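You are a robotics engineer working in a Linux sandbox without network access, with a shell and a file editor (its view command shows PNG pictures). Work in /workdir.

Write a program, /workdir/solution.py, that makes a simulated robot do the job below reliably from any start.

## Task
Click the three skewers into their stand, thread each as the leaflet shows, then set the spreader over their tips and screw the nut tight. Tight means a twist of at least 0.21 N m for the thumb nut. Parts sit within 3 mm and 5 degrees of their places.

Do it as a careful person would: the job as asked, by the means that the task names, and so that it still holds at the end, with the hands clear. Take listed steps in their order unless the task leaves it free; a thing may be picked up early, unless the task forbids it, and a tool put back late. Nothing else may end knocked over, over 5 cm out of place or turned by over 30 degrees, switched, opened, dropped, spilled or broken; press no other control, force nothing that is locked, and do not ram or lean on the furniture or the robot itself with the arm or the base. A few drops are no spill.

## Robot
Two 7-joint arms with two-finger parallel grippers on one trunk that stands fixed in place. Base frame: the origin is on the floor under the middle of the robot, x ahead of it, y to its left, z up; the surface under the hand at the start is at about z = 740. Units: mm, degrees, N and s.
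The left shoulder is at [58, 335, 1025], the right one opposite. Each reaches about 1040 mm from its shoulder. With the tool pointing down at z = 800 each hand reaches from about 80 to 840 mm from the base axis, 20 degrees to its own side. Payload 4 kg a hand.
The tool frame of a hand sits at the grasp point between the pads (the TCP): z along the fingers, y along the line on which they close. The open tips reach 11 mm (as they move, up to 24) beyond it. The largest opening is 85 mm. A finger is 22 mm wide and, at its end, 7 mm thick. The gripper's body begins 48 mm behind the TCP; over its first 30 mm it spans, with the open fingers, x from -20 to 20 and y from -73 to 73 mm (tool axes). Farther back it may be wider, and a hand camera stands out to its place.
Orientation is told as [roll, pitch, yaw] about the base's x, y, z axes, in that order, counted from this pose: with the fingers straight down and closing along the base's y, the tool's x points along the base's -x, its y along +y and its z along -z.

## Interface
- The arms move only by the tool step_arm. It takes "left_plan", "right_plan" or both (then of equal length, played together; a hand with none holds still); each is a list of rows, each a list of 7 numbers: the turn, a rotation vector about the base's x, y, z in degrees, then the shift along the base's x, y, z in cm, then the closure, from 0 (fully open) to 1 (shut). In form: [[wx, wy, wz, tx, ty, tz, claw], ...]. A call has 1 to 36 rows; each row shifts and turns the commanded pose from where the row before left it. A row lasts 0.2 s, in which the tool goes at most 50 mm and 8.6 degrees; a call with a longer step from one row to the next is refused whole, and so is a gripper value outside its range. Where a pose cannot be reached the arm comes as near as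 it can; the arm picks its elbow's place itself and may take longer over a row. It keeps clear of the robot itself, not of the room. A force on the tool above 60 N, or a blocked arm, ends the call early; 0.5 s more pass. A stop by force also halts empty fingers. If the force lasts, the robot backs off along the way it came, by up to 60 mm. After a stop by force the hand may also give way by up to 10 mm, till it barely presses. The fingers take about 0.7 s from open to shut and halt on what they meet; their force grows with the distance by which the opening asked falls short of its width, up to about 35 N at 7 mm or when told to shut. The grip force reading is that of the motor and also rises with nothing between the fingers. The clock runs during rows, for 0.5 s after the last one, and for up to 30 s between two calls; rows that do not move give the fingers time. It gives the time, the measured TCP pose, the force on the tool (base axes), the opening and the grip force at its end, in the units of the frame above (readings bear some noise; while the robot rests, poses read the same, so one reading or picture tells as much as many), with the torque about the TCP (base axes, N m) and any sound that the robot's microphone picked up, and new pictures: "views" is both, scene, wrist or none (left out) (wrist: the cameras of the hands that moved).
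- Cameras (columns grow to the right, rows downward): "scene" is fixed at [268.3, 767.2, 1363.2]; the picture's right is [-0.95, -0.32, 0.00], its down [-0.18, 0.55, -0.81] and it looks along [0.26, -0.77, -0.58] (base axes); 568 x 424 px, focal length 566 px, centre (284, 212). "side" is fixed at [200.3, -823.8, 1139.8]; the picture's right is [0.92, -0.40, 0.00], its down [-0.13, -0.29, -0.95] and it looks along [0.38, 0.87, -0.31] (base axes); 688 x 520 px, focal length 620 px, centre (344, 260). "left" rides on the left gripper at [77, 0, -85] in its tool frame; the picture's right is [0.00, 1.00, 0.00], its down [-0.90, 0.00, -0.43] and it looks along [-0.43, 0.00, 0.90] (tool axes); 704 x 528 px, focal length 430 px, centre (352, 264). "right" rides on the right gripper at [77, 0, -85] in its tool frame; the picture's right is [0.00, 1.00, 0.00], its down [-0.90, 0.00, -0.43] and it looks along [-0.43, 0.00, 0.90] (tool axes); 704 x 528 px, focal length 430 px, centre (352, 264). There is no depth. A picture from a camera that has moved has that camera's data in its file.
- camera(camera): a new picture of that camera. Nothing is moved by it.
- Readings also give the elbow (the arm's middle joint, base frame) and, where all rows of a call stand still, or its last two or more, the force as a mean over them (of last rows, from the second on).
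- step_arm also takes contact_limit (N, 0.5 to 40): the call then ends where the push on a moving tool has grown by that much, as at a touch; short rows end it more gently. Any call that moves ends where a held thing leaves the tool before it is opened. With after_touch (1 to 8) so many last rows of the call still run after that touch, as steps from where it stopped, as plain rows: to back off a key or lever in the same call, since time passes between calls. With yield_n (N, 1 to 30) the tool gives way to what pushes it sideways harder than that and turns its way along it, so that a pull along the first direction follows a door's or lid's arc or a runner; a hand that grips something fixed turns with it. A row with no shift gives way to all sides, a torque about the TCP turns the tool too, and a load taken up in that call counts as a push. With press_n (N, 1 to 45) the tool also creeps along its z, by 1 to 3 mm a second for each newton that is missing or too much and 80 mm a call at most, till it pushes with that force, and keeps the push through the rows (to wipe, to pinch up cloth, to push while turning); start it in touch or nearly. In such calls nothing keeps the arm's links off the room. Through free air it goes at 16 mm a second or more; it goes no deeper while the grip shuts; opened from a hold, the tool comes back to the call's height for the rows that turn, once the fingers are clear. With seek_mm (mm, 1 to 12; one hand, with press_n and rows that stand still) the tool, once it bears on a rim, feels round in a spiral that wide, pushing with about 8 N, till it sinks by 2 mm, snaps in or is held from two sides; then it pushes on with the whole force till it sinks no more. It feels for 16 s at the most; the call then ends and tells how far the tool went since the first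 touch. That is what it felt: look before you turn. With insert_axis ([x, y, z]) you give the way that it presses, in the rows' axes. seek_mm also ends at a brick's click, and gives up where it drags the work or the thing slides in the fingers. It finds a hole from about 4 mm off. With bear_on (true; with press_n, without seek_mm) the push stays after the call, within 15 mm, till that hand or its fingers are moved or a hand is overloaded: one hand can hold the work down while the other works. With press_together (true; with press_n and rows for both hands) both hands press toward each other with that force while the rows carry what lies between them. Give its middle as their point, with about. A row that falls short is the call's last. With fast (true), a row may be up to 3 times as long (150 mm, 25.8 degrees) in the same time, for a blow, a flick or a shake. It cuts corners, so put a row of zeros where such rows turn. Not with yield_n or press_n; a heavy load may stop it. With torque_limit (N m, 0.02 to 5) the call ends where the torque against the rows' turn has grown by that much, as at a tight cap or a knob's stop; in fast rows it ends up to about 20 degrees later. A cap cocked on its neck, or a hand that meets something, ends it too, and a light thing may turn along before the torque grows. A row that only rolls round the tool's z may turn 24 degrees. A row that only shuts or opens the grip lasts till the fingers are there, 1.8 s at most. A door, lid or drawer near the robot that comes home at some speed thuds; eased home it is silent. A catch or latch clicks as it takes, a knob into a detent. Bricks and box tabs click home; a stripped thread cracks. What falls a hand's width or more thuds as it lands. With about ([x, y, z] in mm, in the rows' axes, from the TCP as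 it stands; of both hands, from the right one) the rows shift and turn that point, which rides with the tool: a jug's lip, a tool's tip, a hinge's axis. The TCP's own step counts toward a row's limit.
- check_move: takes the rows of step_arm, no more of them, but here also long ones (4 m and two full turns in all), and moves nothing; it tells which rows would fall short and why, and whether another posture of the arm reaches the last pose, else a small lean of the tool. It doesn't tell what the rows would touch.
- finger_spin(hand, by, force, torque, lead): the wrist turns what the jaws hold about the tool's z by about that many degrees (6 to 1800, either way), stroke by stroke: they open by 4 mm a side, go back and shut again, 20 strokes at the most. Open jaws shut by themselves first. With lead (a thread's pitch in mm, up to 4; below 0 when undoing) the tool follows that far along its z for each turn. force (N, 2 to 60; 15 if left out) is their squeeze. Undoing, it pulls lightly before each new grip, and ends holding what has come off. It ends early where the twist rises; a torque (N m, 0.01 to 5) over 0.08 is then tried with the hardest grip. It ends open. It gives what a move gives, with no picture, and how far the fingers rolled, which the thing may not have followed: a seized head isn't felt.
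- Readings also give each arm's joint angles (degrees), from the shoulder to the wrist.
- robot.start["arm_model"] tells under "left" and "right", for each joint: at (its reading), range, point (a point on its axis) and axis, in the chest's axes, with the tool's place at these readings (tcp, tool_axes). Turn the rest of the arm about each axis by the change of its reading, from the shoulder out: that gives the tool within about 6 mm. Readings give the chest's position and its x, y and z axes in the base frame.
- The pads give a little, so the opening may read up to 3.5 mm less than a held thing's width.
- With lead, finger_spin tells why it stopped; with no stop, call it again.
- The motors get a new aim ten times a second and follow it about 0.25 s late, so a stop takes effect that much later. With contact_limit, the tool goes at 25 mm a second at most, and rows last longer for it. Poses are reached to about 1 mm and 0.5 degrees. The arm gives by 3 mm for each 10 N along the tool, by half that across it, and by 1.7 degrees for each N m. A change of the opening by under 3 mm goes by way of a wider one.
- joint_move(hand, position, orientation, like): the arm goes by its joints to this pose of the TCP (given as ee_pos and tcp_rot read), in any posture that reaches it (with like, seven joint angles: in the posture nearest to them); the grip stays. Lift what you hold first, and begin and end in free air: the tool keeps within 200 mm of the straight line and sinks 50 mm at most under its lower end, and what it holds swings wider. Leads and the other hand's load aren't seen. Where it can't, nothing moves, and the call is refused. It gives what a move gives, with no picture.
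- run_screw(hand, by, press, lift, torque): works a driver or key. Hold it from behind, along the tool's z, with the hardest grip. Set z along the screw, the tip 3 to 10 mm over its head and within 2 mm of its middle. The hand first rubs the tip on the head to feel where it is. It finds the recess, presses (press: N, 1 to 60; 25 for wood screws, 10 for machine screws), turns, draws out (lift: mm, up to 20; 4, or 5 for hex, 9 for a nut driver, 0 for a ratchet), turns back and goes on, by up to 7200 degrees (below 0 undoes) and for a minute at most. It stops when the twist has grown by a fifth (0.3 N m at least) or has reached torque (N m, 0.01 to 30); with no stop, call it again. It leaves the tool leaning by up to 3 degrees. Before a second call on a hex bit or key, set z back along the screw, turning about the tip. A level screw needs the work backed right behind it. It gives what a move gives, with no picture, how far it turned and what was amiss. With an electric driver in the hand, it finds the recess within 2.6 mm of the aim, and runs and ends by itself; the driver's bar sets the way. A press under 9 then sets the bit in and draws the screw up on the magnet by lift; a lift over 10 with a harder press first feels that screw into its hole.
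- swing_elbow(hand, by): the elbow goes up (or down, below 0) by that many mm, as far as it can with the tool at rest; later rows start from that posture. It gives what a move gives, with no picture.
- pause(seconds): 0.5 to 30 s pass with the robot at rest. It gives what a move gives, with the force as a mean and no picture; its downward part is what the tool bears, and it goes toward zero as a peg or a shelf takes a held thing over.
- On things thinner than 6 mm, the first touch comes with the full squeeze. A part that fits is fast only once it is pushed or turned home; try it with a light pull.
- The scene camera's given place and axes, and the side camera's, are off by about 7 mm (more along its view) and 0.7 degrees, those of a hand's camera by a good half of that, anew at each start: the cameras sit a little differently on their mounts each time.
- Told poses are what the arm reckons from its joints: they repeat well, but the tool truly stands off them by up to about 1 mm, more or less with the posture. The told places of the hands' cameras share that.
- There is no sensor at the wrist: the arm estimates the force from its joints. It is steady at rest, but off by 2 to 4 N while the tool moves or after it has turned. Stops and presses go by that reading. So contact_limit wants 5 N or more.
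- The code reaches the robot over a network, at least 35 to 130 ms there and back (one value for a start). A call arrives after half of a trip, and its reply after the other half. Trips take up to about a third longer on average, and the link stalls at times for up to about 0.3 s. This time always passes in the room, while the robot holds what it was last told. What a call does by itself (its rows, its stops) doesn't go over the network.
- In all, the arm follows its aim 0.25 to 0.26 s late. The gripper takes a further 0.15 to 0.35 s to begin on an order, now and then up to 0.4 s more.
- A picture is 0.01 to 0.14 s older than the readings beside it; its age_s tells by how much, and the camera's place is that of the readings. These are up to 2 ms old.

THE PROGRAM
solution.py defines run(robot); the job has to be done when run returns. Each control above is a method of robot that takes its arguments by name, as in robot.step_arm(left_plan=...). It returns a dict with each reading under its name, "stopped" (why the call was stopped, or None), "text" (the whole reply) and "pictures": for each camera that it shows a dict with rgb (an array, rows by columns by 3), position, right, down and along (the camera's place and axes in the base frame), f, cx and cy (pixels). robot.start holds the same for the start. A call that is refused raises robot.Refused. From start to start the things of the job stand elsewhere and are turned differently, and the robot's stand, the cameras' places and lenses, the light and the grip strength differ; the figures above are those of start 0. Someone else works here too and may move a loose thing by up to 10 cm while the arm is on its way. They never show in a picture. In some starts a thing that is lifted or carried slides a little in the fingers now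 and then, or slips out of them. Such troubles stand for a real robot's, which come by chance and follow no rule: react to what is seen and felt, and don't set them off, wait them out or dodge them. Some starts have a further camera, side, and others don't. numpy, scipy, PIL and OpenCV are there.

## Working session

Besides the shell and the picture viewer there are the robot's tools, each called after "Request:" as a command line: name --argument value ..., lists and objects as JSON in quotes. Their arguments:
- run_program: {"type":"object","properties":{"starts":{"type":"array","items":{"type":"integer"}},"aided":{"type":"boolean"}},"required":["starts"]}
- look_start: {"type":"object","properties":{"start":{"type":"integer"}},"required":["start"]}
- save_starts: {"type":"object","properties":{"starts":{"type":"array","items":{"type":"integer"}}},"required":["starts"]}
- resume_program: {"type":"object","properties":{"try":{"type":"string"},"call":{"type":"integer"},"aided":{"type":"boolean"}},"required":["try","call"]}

Start 0 reads:
time: 0.0
left_ee_pos: [415.4, 197.7, 1072.5]
left_tcp_rot: [0.0, 0.0, 0.1]
left_contact_force: [0.0, 0.0, 0.0]
left_ft_torque: [0.0, 0.0, 0.0]
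left_opening: 85.2
left_gripper_force: 0.1
left_joint angles: [-27.4, 20.4, -66.4, 89.5, 18.8, 82.5, 139.8]
left_elbow: [180.8, 402.9, 1420.9]
right_ee_pos: [500.6, -212.2, 1018.7]
right_tcp_rot: [0.0, 0.0, 0.0]
right_contact_force: [0.0, 0.0, 0.0]
right_ft_torque: [0.0, 0.0, 0.0]
right_opening: 85.2
right_gripper_force: 0.0
right_joint angles: [-18.7, 31.3, -55.4, 83.5, 25.8, 78.6, 142.3]
right_elbow: [259.9, -406.0, 1387.0]
chest position: [0.1, 0.1, 1024.8]
chest axes: [[1.0, 0.0004, 0.0], [-0.0004, 1.0, 0.0], [0.0, 0.0, 1.0]]
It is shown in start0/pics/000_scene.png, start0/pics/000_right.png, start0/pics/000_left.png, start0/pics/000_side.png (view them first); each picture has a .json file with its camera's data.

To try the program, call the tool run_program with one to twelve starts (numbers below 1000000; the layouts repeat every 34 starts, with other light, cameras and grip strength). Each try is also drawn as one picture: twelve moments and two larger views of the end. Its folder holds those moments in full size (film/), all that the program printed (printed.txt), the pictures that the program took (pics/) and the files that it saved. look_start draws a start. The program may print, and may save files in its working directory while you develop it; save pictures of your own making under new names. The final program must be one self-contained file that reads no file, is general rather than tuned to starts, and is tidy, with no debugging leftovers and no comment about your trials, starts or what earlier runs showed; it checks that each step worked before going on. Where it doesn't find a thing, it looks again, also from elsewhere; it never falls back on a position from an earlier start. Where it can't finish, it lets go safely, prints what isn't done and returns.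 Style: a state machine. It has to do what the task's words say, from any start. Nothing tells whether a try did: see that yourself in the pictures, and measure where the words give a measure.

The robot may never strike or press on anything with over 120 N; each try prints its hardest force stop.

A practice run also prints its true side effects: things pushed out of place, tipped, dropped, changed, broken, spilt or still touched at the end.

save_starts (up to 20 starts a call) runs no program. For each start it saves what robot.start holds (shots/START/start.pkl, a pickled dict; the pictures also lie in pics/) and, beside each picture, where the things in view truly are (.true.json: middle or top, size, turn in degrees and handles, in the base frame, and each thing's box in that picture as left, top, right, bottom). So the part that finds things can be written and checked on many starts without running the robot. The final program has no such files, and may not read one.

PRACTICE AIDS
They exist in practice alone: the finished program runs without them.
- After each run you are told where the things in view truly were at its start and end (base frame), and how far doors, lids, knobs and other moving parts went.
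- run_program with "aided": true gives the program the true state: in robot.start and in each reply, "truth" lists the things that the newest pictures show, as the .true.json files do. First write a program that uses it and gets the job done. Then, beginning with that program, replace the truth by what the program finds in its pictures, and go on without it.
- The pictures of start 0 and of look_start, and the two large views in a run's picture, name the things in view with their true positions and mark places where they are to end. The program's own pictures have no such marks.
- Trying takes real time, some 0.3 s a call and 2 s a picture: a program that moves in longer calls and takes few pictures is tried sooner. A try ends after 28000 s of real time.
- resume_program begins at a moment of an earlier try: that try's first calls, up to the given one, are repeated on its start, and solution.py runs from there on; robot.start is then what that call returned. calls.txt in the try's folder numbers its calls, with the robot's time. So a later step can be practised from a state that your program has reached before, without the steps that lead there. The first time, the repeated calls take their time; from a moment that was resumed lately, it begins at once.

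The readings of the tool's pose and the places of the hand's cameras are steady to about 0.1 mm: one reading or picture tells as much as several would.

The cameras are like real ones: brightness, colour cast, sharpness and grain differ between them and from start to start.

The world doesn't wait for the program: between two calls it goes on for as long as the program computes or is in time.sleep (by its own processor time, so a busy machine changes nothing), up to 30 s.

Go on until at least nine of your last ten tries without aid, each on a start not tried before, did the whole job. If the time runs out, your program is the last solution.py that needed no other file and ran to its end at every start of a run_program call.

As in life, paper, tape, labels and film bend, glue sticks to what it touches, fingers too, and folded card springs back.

```bash
cd /workdir; ls -laR . | head -60; nproc; free -g; python3 -c "import cv2, scipy, numpy; print(cv2.__version__, scipy.__version__, numpy.__version__)"; python3 --version
```

```text
.:
total 16
drwxr-xr-x  4 agent agent 4096 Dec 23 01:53 .
drwxr-xr-x 22 root  root  4096 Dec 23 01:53 ..
drwxr-xr-x  2 agent agent 4096 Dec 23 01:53 pics
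drwxr-xr-x  3 agent agent 4096 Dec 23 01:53 start0

./pics:
total 8
drwxr-xr-x 2 agent agent 4096 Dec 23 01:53 .
drwxr-xr-x 4 agent agent 4096 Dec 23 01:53 ..

./start0:
total 12
drwxr-xr-x 3 agent agent 4096 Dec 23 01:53 .
drwxr-xr-x 4 agent agent 4096 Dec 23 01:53 ..
drwxr-xr-x 2 agent agent 4096 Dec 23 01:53 pics

./start0/pics:
total 1880
drwxr-xr-x 2 agent agent   4096 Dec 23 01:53 .
drwxr-xr-x 3 agent agent   4096 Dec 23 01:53 ..
-rw-r--r-- 1 agent agent    191 Jan  1  1970 000_left.json
-rw-r--r-- 1 agent agent 486964 Jan  1  1970 000_left.png
-rw-r--r-- 1 agent agent    194 Jan  1  1970 000_right.json
-rw-r--r-- 1 agent agent 473867 Jan  1  1970 000_right.png
-rw-r--r-- 1 agent agent    195 Jan  1  1970 000_scene.json
-rw-r--r-- 1 agent agent 395695 Jan  1  1970 000_scene.png
-rw-r--r-- 1 agent agent    196 Jan  1  1970 000_side.json
-rw-r--r-- 1 agent agent 538799 Jan  1  1970 000_side.png
2
               total        used        free      shared  buff/cache   available
Mem:               3           0           3           0           0           3
Swap:              0           0           0
4.12.0 1.16.1 2.3.5
Python 3.13.15
```

View /workdir/start0/pics/000_scene.png

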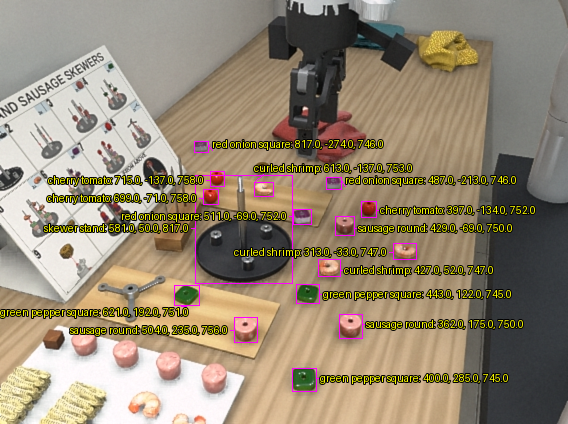

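View /workdir/start0/pics/000_right.png

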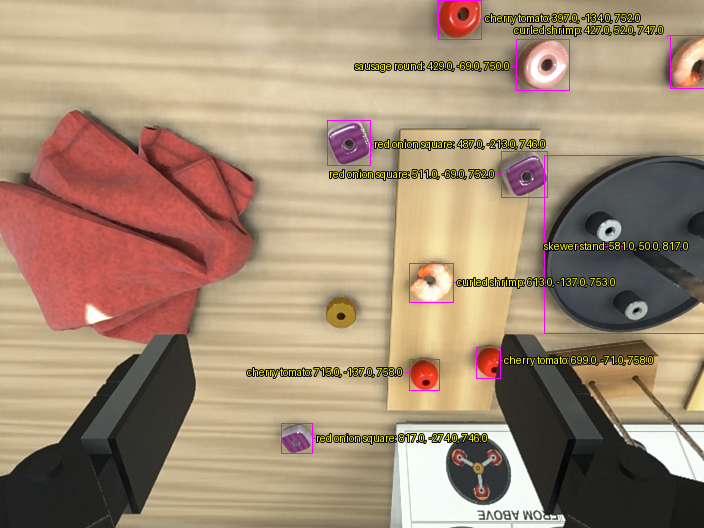

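View /workdir/start0/pics/000_left.png

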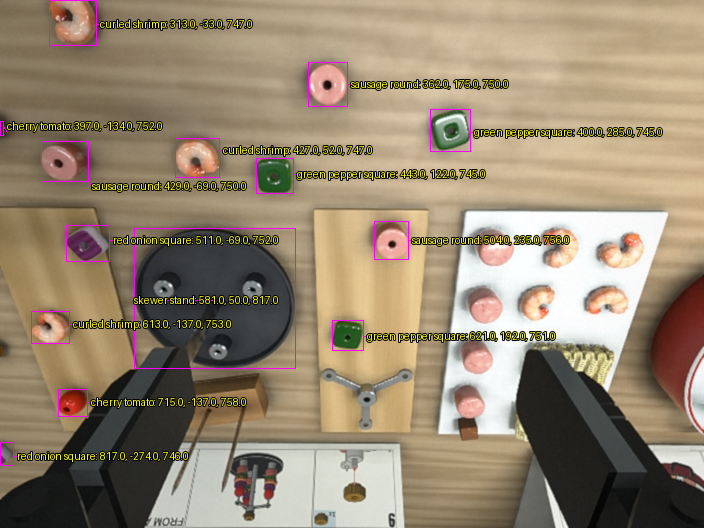

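View /workdir/start0/pics/000_side.png

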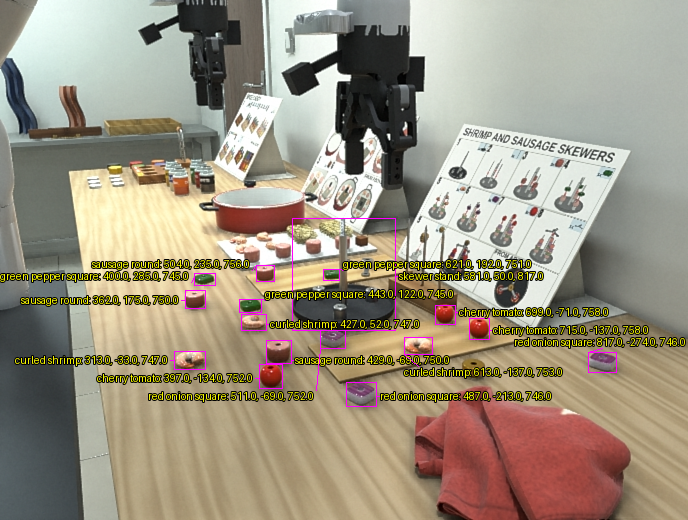

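Request:
save_starts --starts '[0,1,2,3,4,5,6,7,8,9,10,11,12,13,14,15,16,17,18,19]'

```text
shots/0: start.pkl, pics/000_scene.true.json, pics/000_right.true.json, pics/000_left.true.json, pics/000_side.true.json
shots/1: start.pkl, pics/000_scene.true.json, pics/000_right.true.json, pics/000_left.true.json, pics/000_side.true.json
shots/2: start.pkl, pics/000_scene.true.json, pics/000_right.true.json, pics/000_left.true.json, pics/000_side.true.json
shots/3: start.pkl, pics/000_scene.true.json, pics/000_right.true.json, pics/000_left.true.json, pics/000_side.true.json
shots/4: start.pkl, pics/000_scene.true.json, pics/000_right.true.json, pics/000_left.true.json, pics/000_side.true.json
shots/5: start.pkl, pics/000_scene.true.json, pics/000_right.true.json, pics/000_left.true.json, pics/000_side.true.json
shots/6: start.pkl, pics/000_scene.true.json, pics/000_right.true.json, pics/000_left.true.json, pics/000_side.true.json
shots/7: start.pkl, pics/000_scene.true.json, pics/000_right.true.json, pics/000_left.true.json, pics/000_side.true.json
shots/8: start.pkl, pics/000_scene.true.json, pics/000_right.true.json, pics/000_left.true.json, pics/000_side.true.json
shots/9: start.pkl, pics/000_scene.true.json, pics/000_right.true.json, pics/000_left.true.json, pics/000_side.true.json
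shots/10: start.pkl, pics/000_scene.true.json, pics/000_right.true.json, pics/000_left.true.json, pics/000_side.true.json
shots/11: start.pkl, pics/000_scene.true.json, pics/000_right.true.json, pics/000_left.true.json, pics/000_side.true.json
shots/12: start.pkl, pics/000_scene.true.json, pics/000_right.true.json, pics/000_left.true.json, pics/000_side.true.json
shots/13: start.pkl, pics/000_scene.true.json, pics/000_right.true.json, pics/000_left.true.json, pics/000_side.true.json
shots/14: start.pkl, pics/000_scene.true.json, pics/000_right.true.json, pics/000_left.true.json, pics/000_side.true.json
shots/15: start.pkl, pics/000_scene.true.json, pics/000_right.true.json, pics/000_left.true.json, pics/000_side.true.json
shots/16: start.pkl, pics/000_scene.true.json, pics/000_right.true.json, pics/000_left.true.json, pics/000_side.true.json
shots/17: start.pkl, pics/000_scene.true.json, pics/000_right.true.json, pics/000_left.true.json, pics/000_side.true.json
shots/18: start.pkl, pics/000_scene.true.json, pics/000_right.true.json, pics/000_left.true.json, pics/000_side.true.json
shots/19: start.pkl, pics/000_scene.true.json, pics/000_right.true.json, pics/000_left.true.json, pics/000_side.true.json
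```

```bash
cd /workdir; cat start0/pics/*.json
```

```text
{"position": [338.1, 197.3, 1157.1], "right": [0.0, 1.0, -0.0004], "down": [0.9029, 0.0002, 0.4299], "along": [0.4299, -0.0003, -0.9029], "f": 429.9, "cx": 352.0, "cy": 264.0, "age_s": 0.027}{"position": [423.7, -212.0, 1102.9], "right": [0.0003, 1.0, -0.0001], "down": [0.903, -0.0002, 0.4296], "along": [0.4296, -0.0001, -0.903], "f": 429.9, "cx": 352.0, "cy": 264.0, "age_s": 0.023}{"position": [268.3, 767.2, 1363.2], "right": [-0.9491, -0.315, 0.0], "down": [-0.1828, 0.5507, -0.8144], "along": [0.2566, -0.773, -0.5802], "f": 565.8, "cx": 284.0, "cy": 212.0, "age_s": 0.075}{"position": [200.3, -823.8, 1139.8], "right": [0.9152, -0.403, 0.0], "down": [-0.1262, -0.2866, -0.9497], "along": [0.3828, 0.8692, -0.3131], "f": 619.8, "cx": 344.0, "cy": 260.0, "age_s": 0.085}
```

```bash
cd /workdir; ls -la shots/0 shots/0/pics; cat shots/0/pics/000_scene.true.json; echo; python3 -c "
import pickle
d=pickle.load(open('shots/0/start.pkl','rb'))
for k,v in d.items():
    if k=='pictures':
        for c,p in v.items(): print(c,{a:(b if a!='rgb' else b.shape) for a,b in p.items()})
    else: print(repr(k),repr(v))
"
```

```text
shots/0:
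total 3952
drwxr-xr-x  3 agent agent    4096 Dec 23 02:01 .
drwxr-xr-x 22 agent agent    4096 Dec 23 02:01 ..
drwxr-xr-x  2 agent agent    4096 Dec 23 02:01 pics
-rw-r--r--  1 agent agent 4031043 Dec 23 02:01 start.pkl

shots/0/pics:
total 1876
drwxr-xr-x 2 agent agent   4096 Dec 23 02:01 .
drwxr-xr-x 3 agent agent   4096 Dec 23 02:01 ..
-rw-r--r-- 1 agent agent    191 Jan  1  1970 000_left.json
-rw-r--r-- 1 agent agent 480435 Jan  1  1970 000_left.png
-rw-r--r-- 1 agent agent   2725 Jan  1  1970 000_left.true.json
-rw-r--r-- 1 agent agent    194 Jan  1  1970 000_right.json
-rw-r--r-- 1 agent agent 478834 Jan  1  1970 000_right.png
-rw-r--r-- 1 agent agent   2622 Jan  1  1970 000_right.true.json
-rw-r--r-- 1 agent agent    195 Jan  1  1970 000_scene.json
-rw-r--r-- 1 agent agent 377987 Jan  1  1970 000_scene.png
-rw-r--r-- 1 agent agent   2803 Jan  1  1970 000_scene.true.json
-rw-r--r-- 1 agent agent    196 Jan  1  1970 000_side.json
-rw-r--r-- 1 agent agent 532881 Jan  1  1970 000_side.png
-rw-r--r-- 1 agent agent   2803 Jan  1  1970 000_side.true.json
{"time_s": 0.0, "things": [{"name": "skewer stand", "centre": [581.0, 50.0, 817.0], "size": [170.0, 170.0, 155.0], "yaw": -90.0, "tilt": 0, "foot_top_z": [740.0, 895.0], "box": [195, 175, 292, 283]}, {"name": "sausage round", "centre": [362.0, 175.0, 750.0], "size": [34.0, 34.0, 21.0], "yaw": 7.0, "tilt": 0, "foot_top_z": [740.0, 761.0], "box": [339, 314, 362, 338]}, {"name": "sausage round", "centre": [429.0, -69.0, 750.0], "size": [34.0, 34.0, 21.0], "yaw": -59.0, "tilt": 0, "foot_top_z": [740.0, 761.0], "box": [335, 216, 354, 235]}, {"name": "sausage round", "centre": [504.0, 235.0, 756.0], "size": [34.0, 34.0, 21.0], "yaw": -27.0, "tilt": 0, "foot_top_z": [746.0, 767.0], "box": [234, 317, 257, 342]}, {"name": "green pepper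 square", "centre": [443.0, 122.0, 745.0], "size": [32.0, 32.0, 10.0], "yaw": -179.0, "tilt": 0, "foot_top_z": [740.0, 750.0], "box": [296, 284, 319, 303]}, {"name": "green pepper square", "centre": [621.0, 192.0, 751.0], "size": [32.0, 32.0, 10.0], "yaw": 79.0, "tilt": 0, "foot_top_z": [746.0, 756.0], "box": [174, 285, 199, 305]}, {"name": "green pepper square", "centre": [400.0, 285.0, 745.0], "size": [32.0, 32.0, 10.0], "yaw": 18.0, "tilt": 0, "foot_top_z": [740.0, 750.0], "box": [292, 368, 316, 391]}, {"name": "curled shrimp", "centre": [313.0, -33.0, 747.0], "size": [40.0, 36.0, 13.0], "yaw": -19.0, "tilt": 0, "foot_top_z": [740.0, 753.0], "box": [393, 243, 416, 259]}, {"name": "curled shrimp", "centre": [613.0, -137.0, 753.0], "size": [40.0, 36.0, 13.0], "yaw": -61.0, "tilt": 0, "foot_top_z": [746.0, 759.0], "box": [254, 182, 273, 196]}, {"name": "curled shrimp", "centre": [427.0, 52.0, 747.0], "size": [40.0, 36.0, 13.0], "yaw": 80.0, "tilt": 0, "foot_top_z": [740.0, 753.0], "box": [318, 259, 340, 276]}, {"name": "red onion square", "centre": [817.0, -274.0, 746.0], "size": [30.0, 30.0, 13.0], "yaw": 115.0, "tilt": 0, "foot_top_z": [740.0, 753.0], "box": [194, 141, 208, 152]}, {"name": "red onion square", "centre": [487.0, -213.0, 746.0], "size": [30.0, 30.0, 13.0], "yaw": 22.0, "tilt": 0, "foot_top_z": [740.0, 753.0], "box": [326, 177, 341, 189]}, {"name": "red onion square", "centre": [511.0, -69.0, 752.0], "size": [30.0, 30.0, 13.0], "yaw": 30.0, "tilt": 0, "foot_top_z": [746.0, 759.0], "box": [293, 209, 311, 224]}, {"name": "cherry tomato", "centre": [715.0, -137.0, 758.0], "size": [28.0, 28.0, 24.0], "yaw": 69.0, "tilt": 0, "foot_top_z": [746.0, 770.0], "box": [210, 171, 224, 186]}, {"name": "cherry tomato", "centre": [397.0, -134.0, 752.0], "size": [28.0, 28.0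, 24.0], "yaw": 64.0, "tilt": 0, "foot_top_z": [740.0, 764.0], "box": [361, 201, 376, 217]}, {"name": "cherry tomato", "centre": [699.0, -71.0, 758.0], "size": [28.0, 28.0, 24.0], "yaw": -81.0, "tilt": 0, "foot_top_z": [746.0, 770.0], "box": [203, 189, 218, 204]}]}
'stopped' None
'text' 'time: 0.0\nleft_ee_pos: [415.4, 197.7, 1072.5]\nleft_tcp_rot: [0.0, 0.0, 0.1]\nleft_contact_force: [0.0, 0.0, 0.0]\nleft_ft_torque: [0.0, 0.0, 0.0]\nleft_opening: 85.2\nleft_gripper_force: 0.1\nleft_joint angles: [-27.4, 20.4, -66.4, 89.5, 18.8, 82.5, 139.8]\nleft_elbow: [180.8, 402.9, 1420.9]\nright_ee_pos: [500.6, -212.2, 1018.7]\nright_tcp_rot: [0.0, 0.0, 0.0]\nright_contact_force: [0.0, 0.0, 0.0]\nright_ft_torque: [0.0, 0.0, 0.0]\nright_opening: 85.2\nright_gripper_force: 0.0\nright_joint angles: [-18.7, 31.3, -55.4, 83.5, 25.8, 78.6, 142.3]\nright_elbow: [259.9, -406.0, 1387.0]\nchest position: [0.1, 0.1, 1024.8]\nchest axes: [[1.0, 0.0004, 0.0], [-0.0004, 1.0, 0.0], [0.0, 0.0, 1.0]]'
'time' 0.0
'left_ee_pos' [415.4, 197.7, 1072.5]
'left_tcp_rot' [0.0, 0.0, 0.1]
'left_contact_force' [0.0, 0.0, 0.0]
'left_ft_torque' [0.0, 0.0, 0.0]
'left_opening' 85.2
'left_gripper_force' 0.1
'left_joint angles' [-27.4, 20.4, -66.4, 89.5, 18.8, 82.5, 139.8]
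'left_elbow' [180.8, 402.9, 1420.9]
'right_ee_pos' [500.6, -212.2, 1018.7]
'right_tcp_rot' [0.0, 0.0, 0.0]
'right_contact_force' [0.0, 0.0, 0.0]
'right_ft_torque' [0.0, 0.0, 0.0]
'right_opening' 85.2
'right_gripper_force' 0.0
'right_joint angles' [-18.7, 31.3, -55.4, 83.5, 25.8, 78.6, 142.3]
'right_elbow' [259.9, -406.0, 1387.0]
'chest position' [0.1, 0.1, 1024.8]
'chest axes' [[1.0, 0.0004, 0.0], [-0.0004, 1.0, 0.0], [0.0, 0.0, 1.0]]
scene {'position': array([ 268.3,  767.2, 1363.2]), 'right': array([-0.9491, -0.315 ,  0.    ]), 'down': array([-0.1828,  0.5507, -0.8144]), 'along': array([ 0.2566, -0.773 , -0.5802]), 'f': 565.8, 'cx': 284.0, 'cy': 212.0, 'age_s': 0.075, 'rgb': (424, 568, 3)}
right {'position': array([ 423.7, -212. , 1102.9]), 'right': array([ 3.e-04,  1.e+00, -1.e-04]), 'down': array([ 9.030e-01, -2.000e-04,  4.296e-01]), 'along': array([ 4.296e-01, -1.000e-04, -9.030e-01]), 'f': 429.9, 'cx': 352.0, 'cy': 264.0, 'age_s': 0.023, 'rgb': (528, 704, 3)}
left {'position': array([ 338.1,  197.3, 1157.1]), 'right': array([ 0.e+00,  1.e+00, -4.e-04]), 'down': array([9.029e-01, 2.000e-04, 4.299e-01]), 'along': array([ 4.299e-01, -3.000e-04, -9.029e-01]), 'f': 429.9, 'cx': 352.0, 'cy': 264.0, 'age_s': 0.027, 'rgb': (528, 704, 3)}
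side {'position': array([ 200.3, -823.8, 1139.8]), 'right': array([ 0.9152, -0.403 ,  0.    ]), 'down': array([-0.1262, -0.2866, -0.9497]), 'along': array([ 0.3828,  0.8692, -0.3131]), 'f': 619.8, 'cx': 344.0, 'cy': 260.0, 'age_s': 0.085, 'rgb': (520, 688, 3)}
'arm_model' {'left': {'at': [-27.43, 20.38, -66.37, 89.5, 18.79, 82.45, 139.84], 'range': [[-175.0, 175.0], [-126.0, 126.0], [-175.0, 175.0], [2.0, 145.0], [-175.0, 175.0], [-117.0, 117.0], [-175.0, 175.0]], 'point': [[60.0, 330.0, -128.4], [57.5, 334.8, 0.0], [119.6, 374.2, 197.2], [180.9, 403.1, 396.5], [335.3, 265.2, 371.1], [415.5, 197.4, 357.2], [415.4, 197.3, 189.8]], 'axis': [[0.0, 0.0, -1.0], [-0.4606, 0.8876, 0.0], [0.3091, 0.1604, 0.9374], [0.5777, 0.7513, -0.319], [0.7582, -0.6387, -0.1313], [0.6443, 0.7648, 0.0003], [0.0003, 0.0002, -1.0]], 'slides': [False, False, False, False, False, False, False], 'tcp': [415.5, 197.3, 47.7], 'tool_axes': [[-1.0, -0.0008, -0.0003], [-0.0008, 1.0, 0.0002], [0.0003, 0.0002, -1.0]]}, 'right': {'at': [-18.74, 31.27, -55.37, 83.52, 25.79, 78.63, 142.27], 'range': [[-175.0, 175.0], [-126.0, 126.0], [-175.0, 175.0], [2.0, 145.0], [-175.0, 175.0], [-117.0, 117.0], [-175.0, 175.0]], 'point': [[60.0, -330.0, -128.4], [58.3, -335.1, 0.0], [159.6, -376.2, 179.8], [260.0, -406.4, 362.4], [418.4, -276.4, 324.1], [500.4, -212.6, 303.3], [500.3, -212.4, 135.8]], 'axis': [[0.0, 0.0, 1.0], [0.3212, 0.947, 0.0], [-0.4915, 0.1667, -0.8548], [-0.4836, 0.764, 0.4271], [-0.7751, -0.6005, 0.1966], [-0.6123, 0.7906, 0.0006], [0.0, -0.0008, 1.0]], 'slides': [False, False, False, False, False, False, False], 'tcp': [500.3, -212.2, -6.2], 'tool_axes': [[-1.0, -0.0005, 0.0], [-0.0005, 1.0, 0.0008], [0.0, 0.0008, -1.0]]}}
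```

Request:
save_starts --starts '[20,21,22,23,24,25,26,27,28,29,30,31,32,33]'

```text
shots/20: start.pkl, pics/000_scene.true.json, pics/000_right.true.json, pics/000_left.true.json, pics/000_side.true.json
shots/21: start.pkl, pics/000_scene.true.json, pics/000_right.true.json, pics/000_left.true.json, pics/000_side.true.json
shots/22: start.pkl, pics/000_scene.true.json, pics/000_right.true.json, pics/000_left.true.json, pics/000_side.true.json
shots/23: start.pkl, pics/000_scene.true.json, pics/000_right.true.json, pics/000_left.true.json, pics/000_side.true.json
shots/24: start.pkl, pics/000_scene.true.json, pics/000_right.true.json, pics/000_left.true.json, pics/000_side.true.json
shots/25: start.pkl, pics/000_scene.true.json, pics/000_right.true.json, pics/000_left.true.json, pics/000_side.true.json
shots/26: start.pkl, pics/000_scene.true.json, pics/000_right.true.json, pics/000_left.true.json, pics/000_side.true.json
shots/27: start.pkl, pics/000_scene.true.json, pics/000_right.true.json, pics/000_left.true.json, pics/000_side.true.json
shots/28: start.pkl, pics/000_scene.true.json, pics/000_right.true.json, pics/000_left.true.json, pics/000_side.true.json
shots/29: start.pkl, pics/000_scene.true.json, pics/000_right.true.json, pics/000_left.true.json, pics/000_side.true.json
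shots/30: start.pkl, pics/000_scene.true.json, pics/000_right.true.json, pics/000_left.true.json, pics/000_side.true.json
shots/31: start.pkl, pics/000_scene.true.json, pics/000_right.true.json, pics/000_left.true.json, pics/000_side.true.json
shots/32: start.pkl, pics/000_scene.true.json, pics/000_right.true.json, pics/000_left.true.json, pics/000_side.true.json
shots/33: start.pkl, pics/000_scene.true.json, pics/000_right.true.json, pics/000_left.true.json, pics/000_side.true.json
```

```bash
mkdir -p /workdir/dev /workdir/view; cd /workdir; cat > dev/sheet.py <<'E'
import pickle,cv2,numpy as np,sys
def load(s): return pickle.load(open(f'/workdir/shots/{s}/start.pkl','rb'))
for k,rng in enumerate([range(0,9),range(9,18),range(18,27),range(27,34)]):
    ims=[]
    for s in rng:
        d=load(s); im=d['pictures']['scene']['rgb'][:,:,::-1].copy()
        im=cv2.resize(im,(568,424))
        cv2.putText(im,str(s),(5,25),0,0.9,(0,255,255),2); ims.append(im)
    while len(ims)<9: ims.append(ims[0]*0)
    cv2.imwrite(f'view/scenes{k}.png',np.vstack([np.hstack(ims[i*3:i*3+3]) for i in range(3)]))
for s in range(34):
    d=load(s)
    print(s,d['left_ee_pos'],d['left_tcp_rot'],d['right_ee_pos'],d['right_tcp_rot'],d['chest position'],{c:(p['rgb'].shape[:2],p['f']) for c,p in d['pictures'].items()})
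E
python3 dev/sheet.py
```

```text
0 [415.4, 197.7, 1072.5] [0.0, 0.0, 0.1] [500.6, -212.2, 1018.7] [0.0, 0.0, 0.0] [0.1, 0.1, 1024.8] {'scene': ((424, 568), 565.8), 'right': ((528, 704), 429.9), 'left': ((528, 704), 429.9), 'side': ((520, 688), 619.8)}
1 [513.9, 176.3, 996.6] [0.0, -0.1, 0.0] [515.0, -174.5, 996.3] [-0.1, -0.1, 0.0] [0.2, -0.1, 1024.8] {'scene': ((424, 568), 582.5), 'right': ((528, 704), 429.9), 'left': ((528, 704), 429.9), 'side': ((520, 688), 623.0)}
2 [474.5, 264.4, 1060.5] [0.0, 0.0, 0.0] [518.9, -160.5, 1014.4] [0.0, 0.0, 0.1] [0.0, -0.1, 1024.9] {'scene': ((424, 568), 582.5), 'right': ((528, 704), 429.9), 'left': ((528, 704), 429.9), 'side': ((520, 688), 714.3)}
3 [482.9, 249.3, 1016.1] [0.0, 0.0, 0.0] [528.8, -125.3, 997.5] [0.0, 0.0, 0.0] [-0.1, 0.0, 1024.8] {'scene': ((424, 568), 582.5), 'right': ((528, 704), 429.9), 'left': ((528, 704), 429.9), 'side': ((520, 688), 714.3)}
4 [487.0, 241.0, 1016.5] [0.0, 0.0, 0.0] [501.1, -211.9, 991.9] [0.0, -0.1, 0.0] [0.1, -0.1, 1024.9] {'scene': ((424, 568), 518.9), 'right': ((528, 704), 429.9), 'left': ((528, 704), 429.9), 'side': ((520, 688), 714.3)}
5 [529.6, 121.9, 981.8] [0.1, 0.0, 0.1] [455.1, -297.0, 1070.8] [0.1, 0.0, 0.1] [-0.0, -0.1, 1024.9] {'scene': ((424, 568), 582.5), 'right': ((528, 704), 429.9), 'left': ((528, 704), 429.9), 'side': ((520, 688), 714.3)}
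6 [503.1, 206.7, 1057.1] [0.0, 0.0, 0.1] [525.6, -138.0, 1028.1] [0.0, 0.0, 0.0] [0.0, -0.2, 1024.9] {'scene': ((424, 568), 437.6), 'right': ((528, 704), 429.9), 'left': ((528, 704), 429.9), 'side': ((520, 688), 714.3)}
7 [523.2, 146.3, 981.5] [0.0, 0.0, 0.1] [487.7, -239.0, 1066.7] [0.0, -0.1, 0.1] [-0.1, 0.1, 1024.8] {'scene': ((424, 568), 582.5), 'right': ((528, 704), 429.9), 'left': ((528, 704), 429.9), 'side': ((520, 688), 714.3)}
8 [430.4, 162.4, 1082.8] [0.0, 0.0, 0.1] [524.7, -316.0, 990.9] [0.0, 0.0, 0.1] [-0.1, -0.0, 1024.7] {'scene': ((424, 568), 582.5), 'right': ((528, 704), 429.9), 'left': ((528, 704), 429.9), 'side': ((520, 688), 588.4)}
9 [443.0, 122.9, 1073.4] [0.0, 0.0, 0.1] [457.3, -294.1, 1024.4] [-0.1, -0.1, 0.0] [-0.1, -0.1, 1024.8] {'scene': ((424, 568), 468.6), 'right': ((528, 704), 429.9), 'left': ((528, 704), 429.9), 'side': ((520, 688), 714.3)}
10 [488.4, 314.5, 1004.5] [0.2, -0.1, 0.0] [515.7, -169.3, 987.1] [0.1, 0.1, 0.1] [-0.1, 0.1, 1024.8] {'scene': ((424, 568), 582.5), 'right': ((528, 704), 429.9), 'left': ((528, 704), 429.9), 'side': ((520, 688), 714.3)}
11 [451.8, 84.0, 1027.0] [-0.1, -0.1, 0.0] [490.4, -235.0, 1041.6] [0.0, -0.1, 0.0] [0.1, -0.0, 1024.8] {'scene': ((424, 568), 523.9), 'right': ((528, 704), 429.9), 'left': ((528, 704), 429.9), 'side': ((520, 688), 581.6)}
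12 [432.3, 156.6, 1062.7] [0.0, 0.0, 0.0] [490.2, -233.6, 1010.2] [0.1, 0.0, 0.0] [0.1, -0.1, 1024.9] {'scene': ((424, 568), 519.0), 'right': ((528, 704), 429.9), 'left': ((528, 704), 429.9), 'side': ((520, 688), 627.0)}
13 [494.1, 226.0, 988.5] [-0.1, 0.0, 0.1] [485.1, -244.6, 1005.1] [0.0, -0.1, 0.1] [-0.1, -0.1, 1024.8] {'scene': ((424, 568), 460.2), 'right': ((528, 704), 429.9), 'left': ((528, 704), 429.9), 'side': ((520, 688), 679.9)}
14 [501.7, 208.7, 1018.7] [0.0, 0.0, 0.0] [502.7, -208.5, 1022.6] [0.1, -0.1, 0.0] [-0.0, -0.1, 1024.8] {'scene': ((424, 568), 538.3), 'right': ((528, 704), 429.9), 'left': ((528, 704), 429.9), 'side': ((520, 688), 714.3)}
15 [424.8, 176.1, 1062.8] [0.0, 0.0, 0.0] [506.5, -194.8, 983.2] [0.1, 0.0, 0.0] [-0.0, 0.0, 1024.8] {'scene': ((424, 568), 582.5), 'right': ((528, 704), 429.9), 'left': ((528, 704), 429.9), 'side': ((520, 688), 714.3)}
16 [466.3, 278.8, 1008.7] [0.0, -0.1, 0.1] [447.1, -106.1, 1042.2] [0.0, 0.1, 0.1] [0.2, 0.2, 1024.8] {'scene': ((424, 568), 582.5), 'right': ((528, 704), 429.9), 'left': ((528, 704), 429.9), 'side': ((520, 688), 714.3)}
17 [488.2, 239.1, 1002.4] [0.0, 0.0, 0.1] [520.6, -156.2, 1004.3] [0.1, -0.1, 0.0] [-0.2, 0.2, 1024.9] {'scene': ((424, 568), 582.5), 'right': ((528, 704), 429.9), 'left': ((528, 704), 429.9), 'side': ((520, 688), 647.7)}
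18 [441.6, 128.4, 1064.6] [0.0, -0.1, 0.0] [498.0, -219.1, 992.6] [0.0, -0.1, -0.1] [0.2, -0.0, 1024.8] {'scene': ((424, 568), 555.3), 'right': ((528, 704), 429.9), 'left': ((528, 704), 429.9), 'side': ((520, 688), 714.3)}
19 [440.8, 133.2, 1081.2] [0.0, -0.2, 0.0] [476.2, -262.1, 1050.7] [0.0, 0.0, 0.0] [-0.0, -0.1, 1024.8] {'scene': ((424, 568), 430.4), 'right': ((528, 704), 429.9), 'left': ((528, 704), 429.9), 'side': ((520, 688), 714.3)}
20 [432.6, 155.7, 1079.0] [0.0, 0.0, 0.1] [490.9, -234.0, 1022.1] [0.0, -0.1, 0.0] [-0.0, -0.1, 1024.7] {'scene': ((424, 568), 555.5), 'right': ((528, 704), 429.9), 'left': ((528, 704), 429.9), 'side': ((520, 688), 714.3)}
21 [488.4, 236.9, 1043.0] [0.0, 0.0, 0.1] [493.9, -226.8, 1012.6] [0.0, -0.1, -0.1] [-0.1, -0.1, 1024.8] {'scene': ((424, 568), 493.1), 'right': ((528, 704), 429.9), 'left': ((528, 704), 429.9), 'side': ((520, 688), 708.4)}
22 [486.9, 241.6, 982.9] [-0.1, 0.0, 0.1] [485.8, -244.5, 1071.6] [0.0, -0.1, 0.0] [0.1, 0.1, 1024.8] {'scene': ((424, 568), 469.8), 'right': ((528, 704), 429.9), 'left': ((528, 704), 429.9), 'side': ((520, 688), 617.1)}
23 [444.2, 117.1, 1069.6] [0.0, 0.0, 0.0] [418.7, -191.3, 1074.6] [-0.1, -0.2, 0.0] [-0.2, -0.2, 1024.9] {'scene': ((424, 568), 471.5), 'right': ((528, 704), 429.9), 'left': ((528, 704), 429.9), 'side': ((520, 688), 631.6)}
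24 [459.7, 21.7, 982.4] [0.0, 0.0, 0.1] [488.9, -358.5, 1035.8] [-0.1, -0.1, 0.1] [0.2, -0.0, 1024.8] {'scene': ((424, 568), 582.5), 'right': ((528, 704), 429.9), 'left': ((528, 704), 429.9), 'side': ((520, 688), 672.7)}
25 [494.9, 223.8, 1012.0] [-0.1, 0.0, 0.0] [482.9, -248.8, 1025.3] [0.0, 0.0, 0.1] [-0.0, -0.1, 1024.8] {'scene': ((424, 568), 582.5), 'right': ((528, 704), 429.9), 'left': ((528, 704), 429.9), 'side': ((520, 688), 552.3)}
26 [442.5, 125.6, 1076.8] [0.0, 0.0, 0.0] [488.8, -238.5, 1022.0] [0.0, -0.1, -0.1] [-0.1, -0.1, 1024.8] {'scene': ((424, 568), 582.5), 'right': ((528, 704), 429.9), 'left': ((528, 704), 429.9), 'side': ((520, 688), 699.4)}
27 [446.2, 112.3, 1060.3] [0.0, 0.0, 0.1] [484.2, -247.1, 1055.8] [0.0, -0.1, 0.0] [-0.1, 0.1, 1024.8] {'scene': ((424, 568), 507.3), 'right': ((528, 704), 429.9), 'left': ((528, 704), 429.9), 'side': ((520, 688), 714.3)}
28 [443.5, 121.9, 1067.5] [0.0, 0.0, 0.1] [487.5, -239.9, 1013.8] [0.0, -0.1, 0.0] [0.0, 0.0, 1024.8] {'scene': ((424, 568), 524.0), 'right': ((528, 704), 429.9), 'left': ((528, 704), 429.9), 'side': ((520, 688), 638.2)}
29 [511.4, 183.2, 985.4] [0.0, 0.0, 0.0] [421.7, -183.3, 1080.0] [0.0, 0.0, 0.0] [-0.1, 0.0, 1024.8] {'scene': ((424, 568), 514.6), 'right': ((528, 704), 429.9), 'left': ((528, 704), 429.9), 'side': ((520, 688), 714.3)}
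30 [510.2, 185.9, 1012.4] [0.0, 0.0, 0.0] [473.5, -267.2, 1028.4] [0.0, 0.0, 0.1] [-0.1, -0.1, 1024.8] {'scene': ((424, 568), 582.5), 'right': ((528, 704), 429.9), 'left': ((528, 704), 429.9), 'side': ((520, 688), 714.3)}
31 [422.3, 183.7, 1075.1] [0.0, 0.0, 0.0] [506.0, -198.2, 1009.8] [0.1, -0.1, 0.0] [-0.0, 0.1, 1024.8] {'scene': ((424, 568), 582.5), 'right': ((528, 704), 429.9), 'left': ((528, 704), 429.9), 'side': ((520, 688), 644.3)}
32 [480.7, 254.1, 1076.4] [0.0, -0.1, 0.0] [421.5, -183.4, 1083.8] [0.1, -0.1, 0.0] [-0.0, -0.1, 1024.7] {'scene': ((424, 568), 545.9), 'right': ((528, 704), 429.9), 'left': ((528, 704), 429.9), 'side': ((520, 688), 714.3)}
33 [437.2, 142.1, 1086.6] [0.0, 0.1, 0.0] [438.5, -140.3, 1046.9] [0.1, 0.0, -0.1] [0.1, -0.0, 1024.9] {'scene': ((424, 568), 582.5), 'right': ((528, 704), 429.9), 'left': ((528, 704), 429.9), 'side': ((520, 688), 714.3)}
```

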